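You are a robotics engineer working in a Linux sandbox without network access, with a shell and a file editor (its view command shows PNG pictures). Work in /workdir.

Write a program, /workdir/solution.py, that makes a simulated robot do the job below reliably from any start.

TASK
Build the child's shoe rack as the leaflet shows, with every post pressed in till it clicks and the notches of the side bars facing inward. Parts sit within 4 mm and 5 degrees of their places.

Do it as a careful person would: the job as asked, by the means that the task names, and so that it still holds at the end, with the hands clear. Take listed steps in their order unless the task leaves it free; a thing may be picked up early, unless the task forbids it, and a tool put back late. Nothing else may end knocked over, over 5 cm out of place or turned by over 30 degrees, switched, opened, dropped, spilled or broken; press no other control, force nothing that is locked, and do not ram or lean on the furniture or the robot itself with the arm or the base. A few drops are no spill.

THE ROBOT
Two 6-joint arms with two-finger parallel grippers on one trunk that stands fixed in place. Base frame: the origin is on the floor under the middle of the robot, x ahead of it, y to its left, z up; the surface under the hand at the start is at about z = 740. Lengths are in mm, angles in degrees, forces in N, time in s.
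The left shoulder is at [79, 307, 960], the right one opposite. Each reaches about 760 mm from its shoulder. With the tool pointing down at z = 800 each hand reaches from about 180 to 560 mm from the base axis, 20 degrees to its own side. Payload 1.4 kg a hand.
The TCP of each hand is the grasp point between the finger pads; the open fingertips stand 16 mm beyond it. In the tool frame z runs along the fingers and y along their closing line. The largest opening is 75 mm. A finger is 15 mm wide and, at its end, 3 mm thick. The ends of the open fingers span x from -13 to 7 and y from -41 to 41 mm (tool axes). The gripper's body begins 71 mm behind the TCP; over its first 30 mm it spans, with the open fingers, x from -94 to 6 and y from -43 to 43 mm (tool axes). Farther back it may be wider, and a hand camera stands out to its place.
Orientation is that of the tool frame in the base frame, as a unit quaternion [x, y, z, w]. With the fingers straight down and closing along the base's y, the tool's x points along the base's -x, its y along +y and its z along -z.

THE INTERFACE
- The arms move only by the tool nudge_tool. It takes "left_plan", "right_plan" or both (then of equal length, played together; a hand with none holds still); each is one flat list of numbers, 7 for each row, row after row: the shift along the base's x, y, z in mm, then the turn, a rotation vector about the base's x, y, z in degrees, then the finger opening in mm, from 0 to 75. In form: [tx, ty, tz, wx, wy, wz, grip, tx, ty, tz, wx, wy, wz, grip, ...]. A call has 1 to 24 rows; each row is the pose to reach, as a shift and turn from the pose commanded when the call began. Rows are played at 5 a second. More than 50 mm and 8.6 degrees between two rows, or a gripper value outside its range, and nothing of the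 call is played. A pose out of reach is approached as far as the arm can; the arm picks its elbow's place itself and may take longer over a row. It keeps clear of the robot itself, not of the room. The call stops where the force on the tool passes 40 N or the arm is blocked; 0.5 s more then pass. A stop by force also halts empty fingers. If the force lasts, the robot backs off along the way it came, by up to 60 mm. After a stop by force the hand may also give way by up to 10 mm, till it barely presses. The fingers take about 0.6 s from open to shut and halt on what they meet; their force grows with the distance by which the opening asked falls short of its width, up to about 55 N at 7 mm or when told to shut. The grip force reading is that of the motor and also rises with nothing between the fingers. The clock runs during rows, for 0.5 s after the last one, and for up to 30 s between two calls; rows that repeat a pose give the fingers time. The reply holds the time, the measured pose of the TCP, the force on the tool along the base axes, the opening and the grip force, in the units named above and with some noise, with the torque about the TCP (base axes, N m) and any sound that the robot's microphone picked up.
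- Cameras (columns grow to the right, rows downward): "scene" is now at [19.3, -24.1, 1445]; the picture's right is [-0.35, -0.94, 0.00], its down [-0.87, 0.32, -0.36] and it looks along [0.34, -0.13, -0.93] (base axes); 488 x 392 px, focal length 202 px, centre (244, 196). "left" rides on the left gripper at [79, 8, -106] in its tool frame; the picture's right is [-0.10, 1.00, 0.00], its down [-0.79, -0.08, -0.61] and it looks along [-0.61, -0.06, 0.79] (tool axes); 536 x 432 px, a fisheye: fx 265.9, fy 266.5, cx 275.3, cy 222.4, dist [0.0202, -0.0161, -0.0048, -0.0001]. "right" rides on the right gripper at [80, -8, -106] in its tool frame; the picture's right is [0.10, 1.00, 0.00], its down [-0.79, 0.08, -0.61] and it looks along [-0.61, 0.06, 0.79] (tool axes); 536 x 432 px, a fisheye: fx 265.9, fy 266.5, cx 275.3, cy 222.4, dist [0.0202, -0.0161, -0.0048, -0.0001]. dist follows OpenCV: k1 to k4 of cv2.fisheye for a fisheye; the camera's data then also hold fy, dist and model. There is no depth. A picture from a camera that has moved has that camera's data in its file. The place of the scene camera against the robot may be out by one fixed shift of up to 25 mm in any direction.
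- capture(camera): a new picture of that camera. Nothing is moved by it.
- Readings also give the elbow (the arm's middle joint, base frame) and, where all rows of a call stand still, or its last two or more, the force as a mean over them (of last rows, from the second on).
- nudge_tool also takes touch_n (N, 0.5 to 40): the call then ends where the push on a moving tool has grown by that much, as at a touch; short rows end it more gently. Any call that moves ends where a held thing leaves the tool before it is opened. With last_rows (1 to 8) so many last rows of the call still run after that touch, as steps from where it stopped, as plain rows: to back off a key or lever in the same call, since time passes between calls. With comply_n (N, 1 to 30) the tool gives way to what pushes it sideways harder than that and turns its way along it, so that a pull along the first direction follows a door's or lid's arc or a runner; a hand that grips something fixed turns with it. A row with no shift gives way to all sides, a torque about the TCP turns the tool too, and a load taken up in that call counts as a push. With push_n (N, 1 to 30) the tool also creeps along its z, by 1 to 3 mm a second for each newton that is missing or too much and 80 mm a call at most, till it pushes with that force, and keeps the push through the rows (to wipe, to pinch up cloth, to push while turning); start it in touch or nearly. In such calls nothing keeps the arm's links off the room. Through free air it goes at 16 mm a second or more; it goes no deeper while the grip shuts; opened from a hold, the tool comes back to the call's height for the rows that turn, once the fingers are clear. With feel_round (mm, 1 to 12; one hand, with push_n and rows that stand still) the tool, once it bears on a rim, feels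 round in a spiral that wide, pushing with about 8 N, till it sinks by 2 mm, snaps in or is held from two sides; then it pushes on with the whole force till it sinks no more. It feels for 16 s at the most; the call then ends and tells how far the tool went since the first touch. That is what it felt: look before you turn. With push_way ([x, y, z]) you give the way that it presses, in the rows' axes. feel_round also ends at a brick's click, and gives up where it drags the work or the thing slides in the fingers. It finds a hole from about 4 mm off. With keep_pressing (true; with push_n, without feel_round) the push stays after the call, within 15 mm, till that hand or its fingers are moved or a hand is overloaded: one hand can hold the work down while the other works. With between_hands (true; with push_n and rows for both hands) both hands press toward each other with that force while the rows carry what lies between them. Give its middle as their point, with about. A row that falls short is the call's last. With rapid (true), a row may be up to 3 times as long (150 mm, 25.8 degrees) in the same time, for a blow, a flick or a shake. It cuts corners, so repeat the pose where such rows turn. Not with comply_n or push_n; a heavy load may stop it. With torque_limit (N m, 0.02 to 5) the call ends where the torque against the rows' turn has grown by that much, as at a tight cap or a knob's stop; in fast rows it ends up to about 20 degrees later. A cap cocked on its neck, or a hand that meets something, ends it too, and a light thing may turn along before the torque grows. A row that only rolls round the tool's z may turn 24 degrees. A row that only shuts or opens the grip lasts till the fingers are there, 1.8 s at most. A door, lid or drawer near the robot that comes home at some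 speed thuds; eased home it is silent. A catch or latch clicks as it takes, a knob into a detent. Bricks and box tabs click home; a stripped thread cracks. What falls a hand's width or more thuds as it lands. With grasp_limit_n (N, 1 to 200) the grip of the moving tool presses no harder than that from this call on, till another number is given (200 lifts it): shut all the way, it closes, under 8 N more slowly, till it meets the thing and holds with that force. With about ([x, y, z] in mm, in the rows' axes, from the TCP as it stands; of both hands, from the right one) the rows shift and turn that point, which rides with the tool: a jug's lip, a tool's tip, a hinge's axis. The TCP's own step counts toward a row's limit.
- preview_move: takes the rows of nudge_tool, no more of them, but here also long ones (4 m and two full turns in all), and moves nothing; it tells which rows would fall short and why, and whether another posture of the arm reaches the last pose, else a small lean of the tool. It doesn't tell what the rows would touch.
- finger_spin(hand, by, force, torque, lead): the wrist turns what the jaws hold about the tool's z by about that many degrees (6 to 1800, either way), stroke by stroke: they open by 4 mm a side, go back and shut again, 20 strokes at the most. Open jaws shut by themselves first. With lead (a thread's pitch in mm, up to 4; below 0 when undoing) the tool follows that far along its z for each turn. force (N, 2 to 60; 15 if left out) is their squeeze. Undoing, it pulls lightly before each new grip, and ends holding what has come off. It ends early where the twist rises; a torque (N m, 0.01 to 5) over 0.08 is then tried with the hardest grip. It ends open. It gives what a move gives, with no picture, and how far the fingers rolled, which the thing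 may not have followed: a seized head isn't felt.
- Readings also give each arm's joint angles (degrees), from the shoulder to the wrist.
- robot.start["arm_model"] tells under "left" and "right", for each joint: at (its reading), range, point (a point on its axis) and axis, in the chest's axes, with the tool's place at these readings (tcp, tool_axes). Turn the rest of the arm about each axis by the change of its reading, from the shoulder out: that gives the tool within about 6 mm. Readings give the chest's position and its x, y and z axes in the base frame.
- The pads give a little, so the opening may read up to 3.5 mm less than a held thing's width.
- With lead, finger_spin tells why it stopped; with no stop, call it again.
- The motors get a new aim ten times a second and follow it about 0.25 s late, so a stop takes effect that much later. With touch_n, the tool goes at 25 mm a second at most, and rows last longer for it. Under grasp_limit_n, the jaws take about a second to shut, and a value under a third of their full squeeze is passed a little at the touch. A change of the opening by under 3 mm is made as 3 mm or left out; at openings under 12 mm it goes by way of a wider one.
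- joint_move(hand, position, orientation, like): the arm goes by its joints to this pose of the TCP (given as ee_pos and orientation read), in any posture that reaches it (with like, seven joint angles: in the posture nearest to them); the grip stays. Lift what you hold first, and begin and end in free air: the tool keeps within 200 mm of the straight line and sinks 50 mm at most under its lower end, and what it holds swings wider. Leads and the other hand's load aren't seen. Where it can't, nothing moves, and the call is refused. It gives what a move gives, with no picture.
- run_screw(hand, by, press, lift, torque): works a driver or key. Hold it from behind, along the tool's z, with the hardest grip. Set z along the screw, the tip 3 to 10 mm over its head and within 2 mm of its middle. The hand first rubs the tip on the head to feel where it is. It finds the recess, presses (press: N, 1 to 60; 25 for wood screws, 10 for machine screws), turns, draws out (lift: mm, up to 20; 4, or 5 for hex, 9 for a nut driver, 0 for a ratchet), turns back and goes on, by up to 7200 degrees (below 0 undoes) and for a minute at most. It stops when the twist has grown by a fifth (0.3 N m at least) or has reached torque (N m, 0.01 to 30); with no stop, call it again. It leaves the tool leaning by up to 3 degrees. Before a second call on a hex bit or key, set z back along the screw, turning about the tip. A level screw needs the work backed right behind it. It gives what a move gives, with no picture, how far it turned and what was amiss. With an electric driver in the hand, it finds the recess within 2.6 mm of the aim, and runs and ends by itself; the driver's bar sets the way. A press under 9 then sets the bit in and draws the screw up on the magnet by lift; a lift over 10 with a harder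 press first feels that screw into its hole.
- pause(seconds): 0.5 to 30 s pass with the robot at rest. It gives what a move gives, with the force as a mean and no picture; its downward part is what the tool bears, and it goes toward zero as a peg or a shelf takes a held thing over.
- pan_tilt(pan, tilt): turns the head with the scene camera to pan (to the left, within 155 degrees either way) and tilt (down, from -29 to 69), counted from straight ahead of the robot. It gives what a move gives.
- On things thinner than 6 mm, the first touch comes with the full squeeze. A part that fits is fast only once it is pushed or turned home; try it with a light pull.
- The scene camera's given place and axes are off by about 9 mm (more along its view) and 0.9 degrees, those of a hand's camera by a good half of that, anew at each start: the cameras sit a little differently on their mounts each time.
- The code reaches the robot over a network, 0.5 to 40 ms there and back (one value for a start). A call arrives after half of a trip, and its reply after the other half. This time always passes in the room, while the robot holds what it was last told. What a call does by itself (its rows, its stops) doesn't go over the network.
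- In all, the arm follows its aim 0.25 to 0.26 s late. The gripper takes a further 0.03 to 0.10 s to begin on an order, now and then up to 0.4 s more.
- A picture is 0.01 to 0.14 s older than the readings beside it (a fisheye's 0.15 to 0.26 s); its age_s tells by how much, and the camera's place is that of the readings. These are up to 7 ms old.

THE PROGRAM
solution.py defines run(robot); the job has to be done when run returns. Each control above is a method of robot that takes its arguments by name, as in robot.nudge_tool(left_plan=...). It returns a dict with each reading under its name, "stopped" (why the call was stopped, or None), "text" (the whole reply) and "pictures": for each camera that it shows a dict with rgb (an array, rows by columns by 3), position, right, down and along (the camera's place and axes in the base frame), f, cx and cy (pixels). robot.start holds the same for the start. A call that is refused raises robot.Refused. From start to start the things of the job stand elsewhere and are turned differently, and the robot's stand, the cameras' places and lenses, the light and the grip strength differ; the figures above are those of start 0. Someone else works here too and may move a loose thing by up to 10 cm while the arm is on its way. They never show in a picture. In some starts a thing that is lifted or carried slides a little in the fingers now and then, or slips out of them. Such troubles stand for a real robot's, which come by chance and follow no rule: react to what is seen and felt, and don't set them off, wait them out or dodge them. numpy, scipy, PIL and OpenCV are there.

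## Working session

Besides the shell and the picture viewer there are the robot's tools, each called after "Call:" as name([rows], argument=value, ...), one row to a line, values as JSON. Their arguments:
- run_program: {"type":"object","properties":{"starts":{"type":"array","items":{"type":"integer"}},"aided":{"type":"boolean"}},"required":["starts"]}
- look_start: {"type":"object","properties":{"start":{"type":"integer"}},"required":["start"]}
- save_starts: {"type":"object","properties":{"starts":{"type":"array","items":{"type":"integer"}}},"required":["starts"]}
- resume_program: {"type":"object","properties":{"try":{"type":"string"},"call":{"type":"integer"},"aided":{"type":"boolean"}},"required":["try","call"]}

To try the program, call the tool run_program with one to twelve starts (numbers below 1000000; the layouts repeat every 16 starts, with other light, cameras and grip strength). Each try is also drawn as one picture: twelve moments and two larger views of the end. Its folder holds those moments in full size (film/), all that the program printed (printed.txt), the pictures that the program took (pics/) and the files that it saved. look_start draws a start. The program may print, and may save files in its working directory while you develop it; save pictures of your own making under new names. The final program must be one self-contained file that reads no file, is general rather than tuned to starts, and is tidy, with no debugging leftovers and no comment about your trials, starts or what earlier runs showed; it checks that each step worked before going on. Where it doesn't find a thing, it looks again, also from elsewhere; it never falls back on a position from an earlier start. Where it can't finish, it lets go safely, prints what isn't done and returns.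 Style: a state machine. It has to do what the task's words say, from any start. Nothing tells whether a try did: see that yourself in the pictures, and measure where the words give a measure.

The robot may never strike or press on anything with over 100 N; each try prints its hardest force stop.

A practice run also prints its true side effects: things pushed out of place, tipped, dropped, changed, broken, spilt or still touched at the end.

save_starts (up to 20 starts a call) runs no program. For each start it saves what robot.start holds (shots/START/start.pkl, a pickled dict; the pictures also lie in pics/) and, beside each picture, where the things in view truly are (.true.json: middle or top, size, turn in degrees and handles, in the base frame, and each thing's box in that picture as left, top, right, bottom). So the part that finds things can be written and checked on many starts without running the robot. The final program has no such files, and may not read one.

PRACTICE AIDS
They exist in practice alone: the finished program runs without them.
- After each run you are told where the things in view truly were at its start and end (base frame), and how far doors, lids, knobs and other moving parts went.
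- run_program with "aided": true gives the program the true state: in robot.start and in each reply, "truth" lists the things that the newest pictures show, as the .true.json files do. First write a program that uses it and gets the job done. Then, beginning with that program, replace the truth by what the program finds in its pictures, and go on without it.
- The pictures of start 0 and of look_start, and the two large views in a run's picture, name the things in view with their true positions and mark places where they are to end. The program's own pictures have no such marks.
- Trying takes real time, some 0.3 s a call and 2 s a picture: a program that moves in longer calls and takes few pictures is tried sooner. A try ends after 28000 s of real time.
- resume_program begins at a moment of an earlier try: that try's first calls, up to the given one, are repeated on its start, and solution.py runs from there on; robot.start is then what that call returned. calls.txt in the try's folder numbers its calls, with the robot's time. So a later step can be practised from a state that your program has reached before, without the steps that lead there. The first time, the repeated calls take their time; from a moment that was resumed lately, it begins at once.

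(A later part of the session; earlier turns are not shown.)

```bash
cd /workdir; ls; wc -l src/*; ls dev; ls runs; cat mk.sh; cat build.py
```

```text
build.py
dev
mk.sh
mont.py
pics
runs
shots
solution.py
src
start0
v
      0 src/__pycache__
    229 src/a_geometry.py
    258 src/b_shapes.py
    206 src/c_belief.py
    442 src/d_sight.py
    143 src/e_room.py
    201 src/f_arm.py
    261 src/g_plan.py
    548 src/h_job.py
   2288 total
Ts.pkl
__pycache__
base0.py
base1.py
cal4_left.pkl
cal4_right.pkl
common.py
conf.py
e1.py
e2.py
e3.py
ed.py
exp2.py
exp3.py
f0.txt
f1.txt
fake.py
fing.pkl
fk.sh
fs.sh
kin.py
layouts.pkl
layouts.py
lib.py
plot.py
shp0.py
snap.py
t1.py
t10.py
t11.py
t12.py
t13.py
t14.py
t15.py
t16.py
t17.py
t2.py
t20.py
t21.py
t22.py
t23.py
t24.py
t25.py
t26.py
t3.py
t30.py
t31.py
t32.py
t33.py
t34.py
t35.py
t36.py
t37.py
t38.py
t39.py
t4.py
t40.py
t5.py
t6.py
t7.py
t8.py
t9.py
trace.py
trk0.py
vis0.py
x.py
002_start7
003_start4
004_start4
005_start4
006_start4
007_start4
008_start4
009_start4
010_start4
011_start4
012_start0
012_start14
012_start3
012_start9
013_start0
014_start4
015_start4
016_start4
#!/bin/bash
# usage: mk.sh [snapshot to resume from]
cd /workdir
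echo "RESUME = '$1'; STATES = 'survey choose search pick carry hand_over set_down fit secure press inspect recover finish'.split()" > dev/conf.py
python build.py solution.py dev/snap.py dev/conf.py dev/trace.py $2
"""Joins src/*.py into one file.  usage: build.py OUT [extra files appended]"""
import glob,sys
parts=[open(f).read().strip('\n') for f in sorted(glob.glob('/workdir/src/[a-z]_*.py'))+sys.argv[2:]]
open(sys.argv[1],'w').write('\n\n\n'.join(parts)+'\n')wc: src/__pycache__: Is a directory
```

```bash
cd /workdir; cat src/a_geometry.py src/b_shapes.py
```

```text
"""Builds the child's shoe rack with two soft arms and their hand cameras.

Lengths are in mm, forces in N and angles in radians unless a name or a call says degrees.
Poses are 4 x 4 matrices in the base frame; small changes of pose are twists (shift, turn).
"""
import collections
import contextlib
import functools
import itertools
import re

import cv2
import numpy as np
from scipy.ndimage import gaussian_filter1d, maximum_filter
from scipy.sparse.csgraph import dijkstra
from scipy.spatial.transform import Rotation

HANDS = ("left", "right")
OTHER = {"left": "right", "right": "left"}
TABLE = 740.0
DEG = np.pi / 180
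UP = np.array([0.0, 0.0, 1.0])


class Trouble(Exception):
    """A step did not work; the state machine decides what to try next."""


class NoWay(Trouble):
    """An arm can't get to a pose; nothing has been touched."""


# ---------------------------------------------------------------- geometry

def norm(v):
    return np.linalg.norm(v, axis=-1)


def unit(v):
    v = np.asarray(v, float)
    return v / (norm(v)[..., None] + 1e-12)


def hat(w):
    return np.array([[0, -w[2], w[1]], [w[2], 0, -w[0]], [-w[1], w[0], 0.0]])


def expm(w):
    angle = np.sqrt(w[0] ** 2 + w[1] ** 2 + w[2] ** 2)
    if angle < 1e-12:
        return np.eye(3)
    K = hat(np.asarray(w) / angle)
    return np.eye(3) + np.sin(angle) * K + (1 - np.cos(angle)) * K @ K


def logm(R):
    return Rotation.from_matrix(R).as_rotvec()


def pose(R, p):
    T = np.eye(4)
    T[:3, :3], T[:3, 3] = R, p
    return T


def at(x, y=0.0, z=0.0):
    return pose(np.eye(3), [x, y, z])


def turn(axis, degrees):
    return pose(expm(degrees * DEG * np.eye(3)["xyz".index(axis)]), 0)


def twist(d):
    return pose(expm(d[3:]), d[:3])


def inv(T):
    R = T[:3, :3].T
    return pose(R, -R @ T[:3, 3])


def apply(T, P):
    return np.asarray(P, float) @ np.swapaxes(T[..., :3, :3], -1, -2) + (T[:3, 3] if T.ndim == 2 else T[..., None, :3, 3])


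def shifted(T, d):
    T = T.copy()
    T[..., :3, 3] += d
    return T


def adjoint(T):
    """Takes a twist from the axes of T to those of the base."""
    A = np.zeros((6, 6))
    A[:3, :3] = A[3:, 3:] = T[:3, :3]
    A[:3, 3:] = hat(T[:3, 3]) @ T[:3, :3]
    return A


def between(A, B):
    """Shift and turn, in base axes, that lead from pose A to pose B."""
    return np.r_[B[:3, 3] - A[:3, 3], logm(B[:3, :3] @ A[:3, :3].T)]


def spread(shift, degrees):
    """Covariance of a twist from its standard deviations along and about the three axes."""
    return np.diag(np.r_[np.broadcast_to(shift, 3), np.broadcast_to(degrees, 3) * DEG] ** 2)


def carried(covariance, frame, T):
    """The covariance of a twist in the axes of the frame, as that of pose T in its own axes."""
    A = adjoint(inv(T) @ frame)
    return A @ covariance @ A.T


def local(A, B):
    """The twist, in the axes of A, that leads to B."""
    return between(np.eye(4), inv(A) @ B)


def aligned(a, b):
    """The smallest turn that takes direction a to direction b."""
    axis = np.cross(a, b)
    return pose(expm(unit(axis) * np.arctan2(norm(axis), a @ b)), 0)


def tool(p, azimuth=0.0, tilt=0.0):
    """A hand at p that points down, tilted toward the azimuth (both in degrees)."""
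    return at(*p) @ turn("z", azimuth) @ turn("y", 180 - tilt)


def heading(v):
    return np.arctan2(v[1], v[0]) / DEG


# ---------------------------------------------------------------- kinematics

JOINTS = [0, 1, 3, 4, 5, 6]


def turned(axis, angle, v):
    """Vectors v turned about a unit axis, for arrays of angles."""
    c, s = np.cos(angle)[..., None], np.sin(angle)[..., None]
    return v * c + np.cross(axis, v) * s + axis * (np.sum(axis * v, -1)[..., None] * (1 - c))


def angle_about(axis, a, b):
    """The angle about the axis that takes a to b."""
    along = np.sum(a * axis, -1) * np.sum(b * axis, -1)
    return np.arctan2(np.sum(axis * np.cross(a, b), -1), np.sum(a * b, -1) - along)


class Kinematics:
    """One arm: a swivel, three parallel pitch joints and two crossing wrist joints."""

    def __init__(self, start, hand):
        model, chest = start["arm_model"][hand], np.array(start["chest position"])
        self.home = np.array(model["at"])[JOINTS] * DEG
        self.limits = np.array(model["range"])[JOINTS] * DEG
        self.points = np.array(model["point"])[JOINTS] + chest
        self.axes = unit(np.array(model["axis"])[JOINTS])
        axes = Rotation.from_matrix(np.array(model["tool_axes"]).T).as_matrix()
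        self.tcp = pose(axes, model["tcp"] + chest)
        p, a = self.points, self.axes
        self.wrist = p[5] + a[5] * ((p[4] - p[5]) @ a[5])

    def frames(self, q):
        """How each link has moved from its home pose: (..., 6, 4, 4)."""
        q = np.asarray(q) - self.home
        out = np.zeros(q.shape + (4, 4))
        T = np.eye(4)
        for i in range(6):
            K = hat(self.axes[i])
            R = np.eye(3) + np.sin(q[..., i, None, None]) * K + (1 - np.cos(q[..., i, None, None])) * (K @ K)
            E = np.zeros(R.shape[:-2] + (4, 4))
            E[..., :3, :3], E[..., :3, 3], E[..., 3, 3] = R, self.points[i] - R @ self.points[i], 1
            T = out[..., i, :, :] = T @ E
        return out

    def forward(self, q):
        return self.frames(q)[..., 5, :, :] @ self.tcp

    def joint_lines(self, q):
        F = self.frames(q)
        R = F[..., :3, :3]
        return (R @ self.points[..., None])[..., 0] + F[..., :3, 3], (R @ self.axes[..., None])[..., 0]

    def jacobian(self, q, point):
        """Motion of a point that rides with the tool, and the tool's turn, for each joint."""
        p, a = self.joint_lines(q)
        return np.swapaxes(np.concatenate([np.cross(a, np.asarray(point)[..., None, :] - p), a], -1), -1, -2)

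    def weight_torque(self, q):
        """About what each joint bears of the arm's weight, in N m."""
        p, a = self.joint_lines(q)
        hand = p[5] + 0.35 * (self.forward(q)[:3, 3] - p[5])
        masses = [(1, (p[1] + p[2]) / 2, 1.2), (2, (p[2] + p[3]) / 2, 1.0), (3, p[4], 0.45), (4, p[5], 0.4),
                  (5, hand, 0.7)]
        return sum(np.sum(a * np.cross(c - p, -0.00981 * m * UP), 1) * (np.arange(6) <= link) for link, c, m in masses)

    def inverse(self, T):
        """Joint angles for an array of tool poses; NaN where the arm is too short."""
        p, a = self.points, self.axes
        M = T @ inv(self.tcp)
        R = M[..., :3, :3]
        wrist = R @ self.wrist + M[..., :3, 3] - p[0]
        q1 = angle_about(a[0], self.wrist - p[0], wrist)
        wrist, roll = turned(a[0], -q1, wrist) + p[0], turned(a[0], -q1, R @ a[5])
        yaw = unit(np.cross(a[1], roll)) * np.sign(np.cross(a[1], a[5]) @ a[4])
        pitch = angle_about(a[1], a[4], yaw)
        q5 = angle_about(yaw, turned(a[1], pitch, a[5]), roll)
        q6 = angle_about(roll, yaw, turned(a[0], -q1, R @ a[4]))
        flat = np.eye(3) - np.outer(a[1], a[1])
        goal = (wrist - turned(a[1], pitch, self.wrist - p[3]) - p[1]) @ flat
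        upper, fore = (p[2] - p[1]) @ flat, (p[3] - p[2]) @ flat
        cos = (np.sum(goal ** 2, -1) - upper @ upper - fore @ fore) / (2 * norm(upper) * norm(fore))
        bend = angle_about(a[1], upper, fore)
        q3 = np.sign(bend) * np.arccos(np.where(np.abs(cos) < 1, cos, np.nan)) - bend
        q2 = angle_about(a[1], upper + turned(a[1], q3, fore), goal)
        q = self.home + np.stack([q1, q2, q3, pitch - q2 - q3, q5, q6], -1)
        middle = self.limits.mean(1)
        return (q - middle + np.pi) % (2 * np.pi) - np.pi + middle

    def margin(self, q):
        """Distance to the nearest end of a joint's range, in degrees; a straight elbow counts as one."""
        limits = self.limits.copy()
        limits[2, 0] = 22 * DEG
        return np.nan_to_num(np.minimum(q - limits[:, 0], limits[:, 1] - q).min(-1) / DEG, nan=-90.0)
# ---------------------------------------------------------------- shapes

RING = np.array([[np.cos(a), np.sin(a), 0] for a in np.arange(24) * np.pi / 12])


def spaced(a, b, step):
    """Points spread evenly between a and b, the ends left out."""
    a, b = np.asarray(a, float), np.asarray(b, float)
    n = max(1, int(norm(b - a) / step))
    return a + (np.arange(n)[:, None] + 0.5) / n * (b - a)


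def cast_balls(balls, eye, rays):
    """How far each ray goes till it meets each ball (x, y, z, r)."""
    offset = balls[:, :3] - eye
    along = rays @ offset.T
    square = along ** 2 - np.sum(offset ** 2, 1) + balls[:, 3] ** 2
    depth = np.sqrt(np.maximum(square, 0))
    return np.where((square > 0) & (along + depth > 0), along - depth, np.inf)


class Shape:
    """Boxes (x0, x1, y0, y1, z0, z1), tubes (x, y, z0, z1, r), domes (x, y, z, r, height), dark holes (x, y, z, r)."""

    def __init__(self, boxes=(), tubes=(), domes=(), holes=(), step=5.0):
        self.boxes = np.array(boxes, float).reshape(-1, 3, 2)
        self.tubes = np.array(tubes, float).reshape(-1, 5)
        self.domes = np.array(domes, float).reshape(-1, 5)
        self.holes = np.array(holes, float).reshape(-1, 4)
        self.step = step
        lines = []
        for box, axis, i, j in itertools.product(self.boxes, range(3), range(2), range(2)):
            ends = box.T.copy()
            ends[:, axis - 1], ends[:, axis - 2] = box[axis - 1, i], box[axis - 2, j]
            lines.append((spaced(*ends, step), np.eye(3)[axis]))
        for x, y, z0, z1, r in self.tubes:
            lines += [(RING * r + [x, y, z], np.cross(UP, RING)) for z in (z0, z1)]
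        self.lines = lines
        self.points = np.vstack([p for p, _ in lines] + [[[x, y, z + h]] for x, y, z, _, h in self.domes])
        self.low, self.high = self.points.min(0), self.points.max(0)
        self.ball = np.r_[self.low + self.high, norm(self.high - self.low)] / 2
        self.corners = np.array(list(itertools.product(*zip(self.low, self.high))))

    def outline(self, eye, focal):
        """Points of the silhouette seen from the eye, with the direction that leads out of it."""
        lines = list(self.lines)
        for x, y, z0, z1, r in self.tubes:
            toward = np.r_[eye[:2] - [x, y], 0]
            spread = np.arccos(min(r / (norm(toward) + 1e-9), 1))
            for side in (-spread, spread):
                foot = r * unit(turned(UP, side, toward)) + [x, y, 0]
                lines.append((spaced(foot + z0 * UP, foot + z1 * UP, 3), UP))
        for x, y, z, r, height in self.domes:
            size = np.array([r, r, height])
            toward = (eye - [x, y, z]) / size
            ring = apply(aligned(UP, unit(toward)), RING)
            rim = toward / (toward @ toward) + np.sqrt(max(1 - 1 / (toward @ toward), 0)) * ring
            lines.append((rim * size + [x, y, z], np.cross(toward, ring) * size))
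        points = np.vstack([p for p, _ in lines])
        rays = points - eye
        out = unit(np.cross(np.vstack([np.broadcast_to(d, p.shape) for p, d in lines]), rays))
        a, b = (self.cast(eye, unit(rays + k * out)) for k in (-0.05, 0.05))
        edge = (np.isinf(a) ^ np.isinf(b)) & (np.abs(np.minimum(a, b) - norm(rays)) < 5)
        points, rays, out = points[edge], rays[edge], np.where(np.isinf(a)[:, None], -out, out)[edge]
        pixel = out * norm(rays)[:, None] / focal
        clear = np.isinf(self.cast(eye, unit(rays + 2.5 * pixel))) & np.isfinite(self.cast(eye, unit(rays - 2 * pixel)))
        return points[clear], out[clear]

    def cast(self, eye, rays):
        """How far each ray goes till it meets the shape; inf if it never does."""
        rays = np.where(np.abs(rays) < 1e-9, 1e-9, rays)
        ends = (self.boxes - eye[:, None]) / rays[:, None, :, None]
        enter, leave = np.minimum(ends[..., 0], ends[..., 1]).max(2), np.maximum(ends[..., 0], ends[..., 1]).min(2)
        hits = [np.where((enter < leave) & (enter > 0), enter, np.inf)]
        offset = eye[:2] - self.tubes[:, :2]
        a, b = np.sum(rays[:, :2] ** 2, 1)[:, None], rays[:, :2] @ offset.T
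        root = np.sqrt(np.maximum(b * b - a * (np.sum(offset ** 2, 1) - self.tubes[:, 4] ** 2), 0))
        z0, z1 = ((self.tubes[:, i] - eye[2]) / rays[:, 2:] for i in (2, 3))
        enter, leave = np.maximum((-b - root) / a, np.minimum(z0, z1)), np.minimum((root - b) / a, np.maximum(z0, z1))
        hits.append(np.where((enter < leave) & (enter > 0), enter, np.inf))
        for x, y, z, r, height in self.domes:
            squash = np.array([1, 1, r / height])
            ball = np.array([[x, y, z * squash[2], r]])
            hits.append(cast_balls(ball, eye * squash, unit(rays * squash)) / norm(rays * squash)[:, None])
        return np.hstack(hits).min(1)

    def shows_hole(self, eye, rays):
        found = np.zeros(len(rays), bool)
        for x, y, z, r in self.holes:
            found |= norm(eye[:2] + rays[:, :2] * (z - eye[2]) / (rays[:, 2:] + 1e-9) - [x, y]) < r
        return found

    def distance(self, points):
        beyond = np.abs(points[:, None] - self.boxes.mean(2)) - (self.boxes[..., 1] - self.boxes[..., 0]) / 2
        tubes = self.tubes.copy()
        tubes[:, 3] = self.high[2]
        around = np.stack([norm(points[:, None, :2] - tubes[:, :2]) - tubes[:, 4],
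                           np.maximum(tubes[:, 2] - points[:, 2:], points[:, 2:] - tubes[:, 3])], -1)
        return np.hstack([norm(np.maximum(d, 0)) + np.minimum(d.max(2), 0) for d in (beyond, around)]).min(1)


class Rod(Shape):
    """A glossy rod along z, of which a band of the given half width stands out in a picture, with or without its end faces."""

    def __init__(self, radius, length, band, faces):
        super().__init__(tubes=[(0, 0, -length / 2, length / 2, radius)])
        self.radius, self.half, self.band, self.faces = radius, length / 2, band, faces

    def outline(self, eye, focal):
        toward = unit(eye * [1, 1, 0])
        side = np.cross(UP, toward)
        axis = spaced((3 - self.half) * UP, (self.half - 3) * UP, self.half / 24)
        points, out = [axis + self.band * side, axis - self.band * side], [0 * axis + side, 0 * axis - side]
        for end in (-UP, UP):
            across = np.linspace(-0.6, 0.6, 6)[:, None] * self.band / self.radius
            facing = across * side + np.sqrt(1 - across ** 2) * toward * (-1 if self.faces and eye @ end > self.half else 1)
            points.append(self.radius * facing + self.half * end)
            square = unit(np.cross(np.cross(UP, facing), points[-1] - eye))
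            out.append(square * np.sign(square @ end)[:, None])
        return np.vstack(points), np.vstack(out)


# ---------------------------------------------------------------- the parts, as the leaflet's kit has them

SOCKET_X, SOCKET_Y, NOTCH_PITCH = 155.8, 72.5, 40.5
SOCKETS = [(x, y) for x in (-SOCKET_X, SOCKET_X) for y in (-SOCKET_Y, SOCKET_Y)]
POST_MIDDLE, STOREY, BAR_FOOT, RAIL_MIDDLE = 67.0, 122.0, 108.0, 133.0
GROOVES = np.arange(-100, 101, 40)


class Kind:
    """A kind of thing: its shape and colour, its long axis, and the ways in which it can lie on the table.

    Its footprint is made of rectangles (x, y, half length, half breadth); its solid is a plainer shape to keep clear of.
    """

    def __init__(self, name, shape, colour, axis, rests, width=0.0, weight=0.0, footprint=None, solid=None):
        self.name, self.shape, self.colour, self.rests = name, shape, colour, rests
        self.width, self.weight = width, weight
        self.axis = np.eye(3)["xyz".index(axis)]
        self.round = isinstance(shape, Rod)
        size = shape.high - shape.low
        self.length, self.breadth = size @ self.axis, np.median(size)
        self.ends = shape.ball[:3] + np.outer([-0.5, 0.5], self.axis * (self.length - self.breadth))
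        self.balls = np.array([np.r_[p, self.breadth / 2] for p in np.linspace(*self.ends, int(self.length / 16))])
        self.solid = solid or shape
        self.footprint = np.array(footprint or [(0, 0, self.length / 2, self.breadth / 2)])


def bar_shape(capped):
    """A side bar along y; its notches open upward and toward +x."""
    cuts = [-61] + [y + d for y in (-NOTCH_PITCH, 0, NOTCH_PITCH) for d in (-7.25, 7.25)] + [61]
    boxes = [(-9.2, 9.2, -61, 61, 8.4, 19), (-9.2, -6, -61, 61, 19, 33.7)]
    boxes += [(-6, 9.2, y0, y1, 19, 33.7) for y0, y1 in zip(cuts[::2], cuts[1::2])]
    ends = (-SOCKET_Y, SOCKET_Y)
    if capped:
        return Shape(boxes, [(0, y, 0, 31.5, 12.5) for y in ends], [(0, y, 30, 12.9, 8.4) for y in ends], step=3)
    return Shape(boxes, [(0, y, 0, 40, 12.5) for y in ends], holes=[(0, y, 40, 11) for y in ends], step=3)


def shelf_shape():
    boxes = [(x - 9, x + 9, -62.5, 62.5, 4.5, 19.5) for x in (-SOCKET_X, SOCKET_X)]
    boxes += [(-150, 150, y - 11.5, y + 11.5, 11.5, 17.5) for y in np.arange(-1.5, 2) * 32.1]
    return Shape(boxes, [(x, y, 7, 26, 12.5) for x, y in SOCKETS], holes=[(x, y, 26, 11) for x, y in SOCKETS], step=7)


def holder_shape():
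    boxes = [(x - 10, x + 10, -120, 120, 0, 12) for x in (-110, 110)] + [(-100, 100, -10, 10, 0, 4)]
    boxes += [(x - 10, x + 10, y - 2.5, y + 2.5, 12, 20) for x in (-110, 110) for y in np.r_[GROOVES - 9, GROOVES + 9]]
    return Shape(boxes, step=7)


def bar_rests(height):
    lying = [at(0, 0, 12.5) @ turn("z", -90) @ turn("y", roll) @ at(0, 0, -height / 2) for roll in (90, -90)]
    return [turn("z", -90)] + lying


SHELF = Kind("shelf", shelf_shape(), "teal", "x", [np.eye(4)])
BLOCK = Kind("post block", Shape([(-46.3, 46.3, -100, 100, 0, 30)], step=6), "wood", "y", [turn("z", -90)])
HOLDER = Kind("rail holder", holder_shape(), "wood", "x", [np.eye(4)],
              footprint=[(-110, 0, 10, 120), (110, 0, 10, 120), (0, 0, 100, 10)],
              solid=Shape([(-120, -100, -120, 120, 0, 20), (100, 120, -120, 120, 0, 20), (-100, 100, -10, 10, 0, 4)]))
POST = Kind("post", Rod(8, 118, 7.3, False), "black", "z", [at(0, 0, 8) @ turn("y", 90)], 16, 0.25)
RAIL = Kind("rail", Rod(6, 320, 5.8, True), "silver", "z", [at(0, 0, 6) @ turn("y", 90)], 12, 0.6)
MIDDLE_BAR = Kind("middle bar", bar_shape(False), "teal", "y", bar_rests(40), 18.4, 0.4)
TOP_BAR = Kind("top bar", bar_shape(True), "orange", "y", bar_rests(38), 18.4, 0.4)
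BARS = (MIDDLE_BAR, TOP_BAR)
KIT = [SHELF, BLOCK, HOLDER] + [POST] * 8 + [MIDDLE_BAR] * 2 + [TOP_BAR] * 2 + [RAIL] * 6
SEATED = spread(0.3, 0.3)
STORES = {BLOCK: (POST, [at(x, y, POST_MIDDLE) for x in (-25, 25) for y in (-75, -25, 25, 75)], spread([0.4, 0.4, 0.3], 0.6)),
          HOLDER: (RAIL, [at(0, y, 18) @ turn("y", 90) for y in GROOVES], spread([0.2, 0.5, 0.5], 0.1))}


# ---------------------------------------------------------------- the robot's own shape

MOUNTS = {"left": pose(expm(np.radians([-28.44, -31.35, 91.78])), [78.85, 7.82, -105.57]),
          "right": pose(expm(np.radians([-30.6, -27.74, 81.11])), [79.26, -7.82, -106.42])}
FINGER = np.array([  # z, thickness, bevel of the inner face, x of the back edge
    [-71, 10, 3, -50], [-45, 22, 2.9, -50], [-42, 20.24, 2.78, -47.77], [-32, 16.14, 2.15, -40.6],
    [-20, 11.09, 1.43, -32.88], [-9, 6.84, 0.8, -26.06], [-2, 5.71, 0.31, -21.54], [6, 4.24, 0.05, -15.89],
    [13, 3.13, 0.11, -9.23], [16, 2.79, 0, -6.4]])
FINGER_FRONT = 5.7
WIDE = 75.0


def finger_at(z):
    return [np.interp(z, FINGER[:, 0], FINGER[:, i]) for i in (1, 2, 3)]


def finger_edges():
    """The three edges of each wide open finger that its camera sees."""
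    z = np.r_[15.5, 15, 14, np.arange(13, -42, -1.5)]
    thickness, bevel, back = finger_at(z)
    front = FINGER_FRONT + 0 * z
    return np.array([np.c_[x, side * (WIDE / 2 + y), z] for side in (-1, 1)
                     for x, y in ((front, thickness), (front, bevel), (back, 0 * z))])


@functools.lru_cache(maxsize=None)
def hand_balls(opening):
    """Balls (x, y, z, r) in tool axes that fill the hand, and the room that each is to be given."""
    balls = []
    for side, z in itertools.product((-1, 1), (14.4, 7, -2, -11, -21, -33, -46, -61)):
        thickness, _, back = finger_at(z)
        r = thickness / 2 + 0.2
        balls += [(x, side * (opening + thickness) / 2, z, r, max(0, -z / 12))
                  for x in np.linspace(back + r, FINGER_FRONT - r, 3)]
    balls += [(x, y, -86, 17, 8) for x in (-79, -56, -32, -9) for y in (-28, 0, 28)]
    balls += [(-44, 0, z, 36, 12) for z in (-125, -160, -195)]
    balls += [(15, 0, -112, 12, 8), (40, 0, -120, 12, 8), (65, 0, -126, 12, 8), (86, 0, -115, 21, 8)]
    return np.array(balls)[:, :4], np.array(balls)[:, 4]


def moved_balls(T, balls):
    centres = apply(T, balls[:, :3])
    return np.concatenate([centres, np.broadcast_to(balls[:, 3:], centres.shape[:-1] + (1,))], -1)


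def ball_gaps(a, b):
    """The least gap between two sets of balls."""
    squares = np.sum(a[..., None, :3] ** 2, -1) + np.sum(b[..., None, :, :3] ** 2, -1)
    squares = squares - 2 * a[..., :3] @ np.swapaxes(b[..., :3], -1, -2)
    return (np.sqrt(np.maximum(squares, 0)) - a[..., 3:] - b[..., None, :, 3]).min((-2, -1))


LINK_BALLS, UPPER_ARM = 13, 7


def arm_balls(kin, q, opening):
    """The balls of the hand and then, from the wrist to the foot, those of the links; with their room."""
    points, _ = kin.joint_lines(q)
    shoulder, elbow, wrist, yaw = (points[..., i, :] for i in (1, 2, 3, 4))
    centres = [yaw] + [wrist + k * (elbow - wrist) for k in (0, 0.2, 0.4, 0.6, 0.8)]
    centres += [elbow + k * (shoulder - elbow) for k in (0, 0.2, 0.4, 0.6, 0.8, 1)] + [shoulder - 40 * UP]
    radii = np.array([42, 42, 40, 45, 50, 55, 55, 45, 42, 42, 42, 50, 50.0])
    links = np.concatenate([np.stack(centres, -2), np.broadcast_to(radii[:, None], q.shape[:-1] + (LINK_BALLS, 1))], -1)
    balls, room = hand_balls(round(opening))
    return np.concatenate([moved_balls(kin.forward(q), balls), links], -2), np.r_[room, [15] * LINK_BALLS]
```

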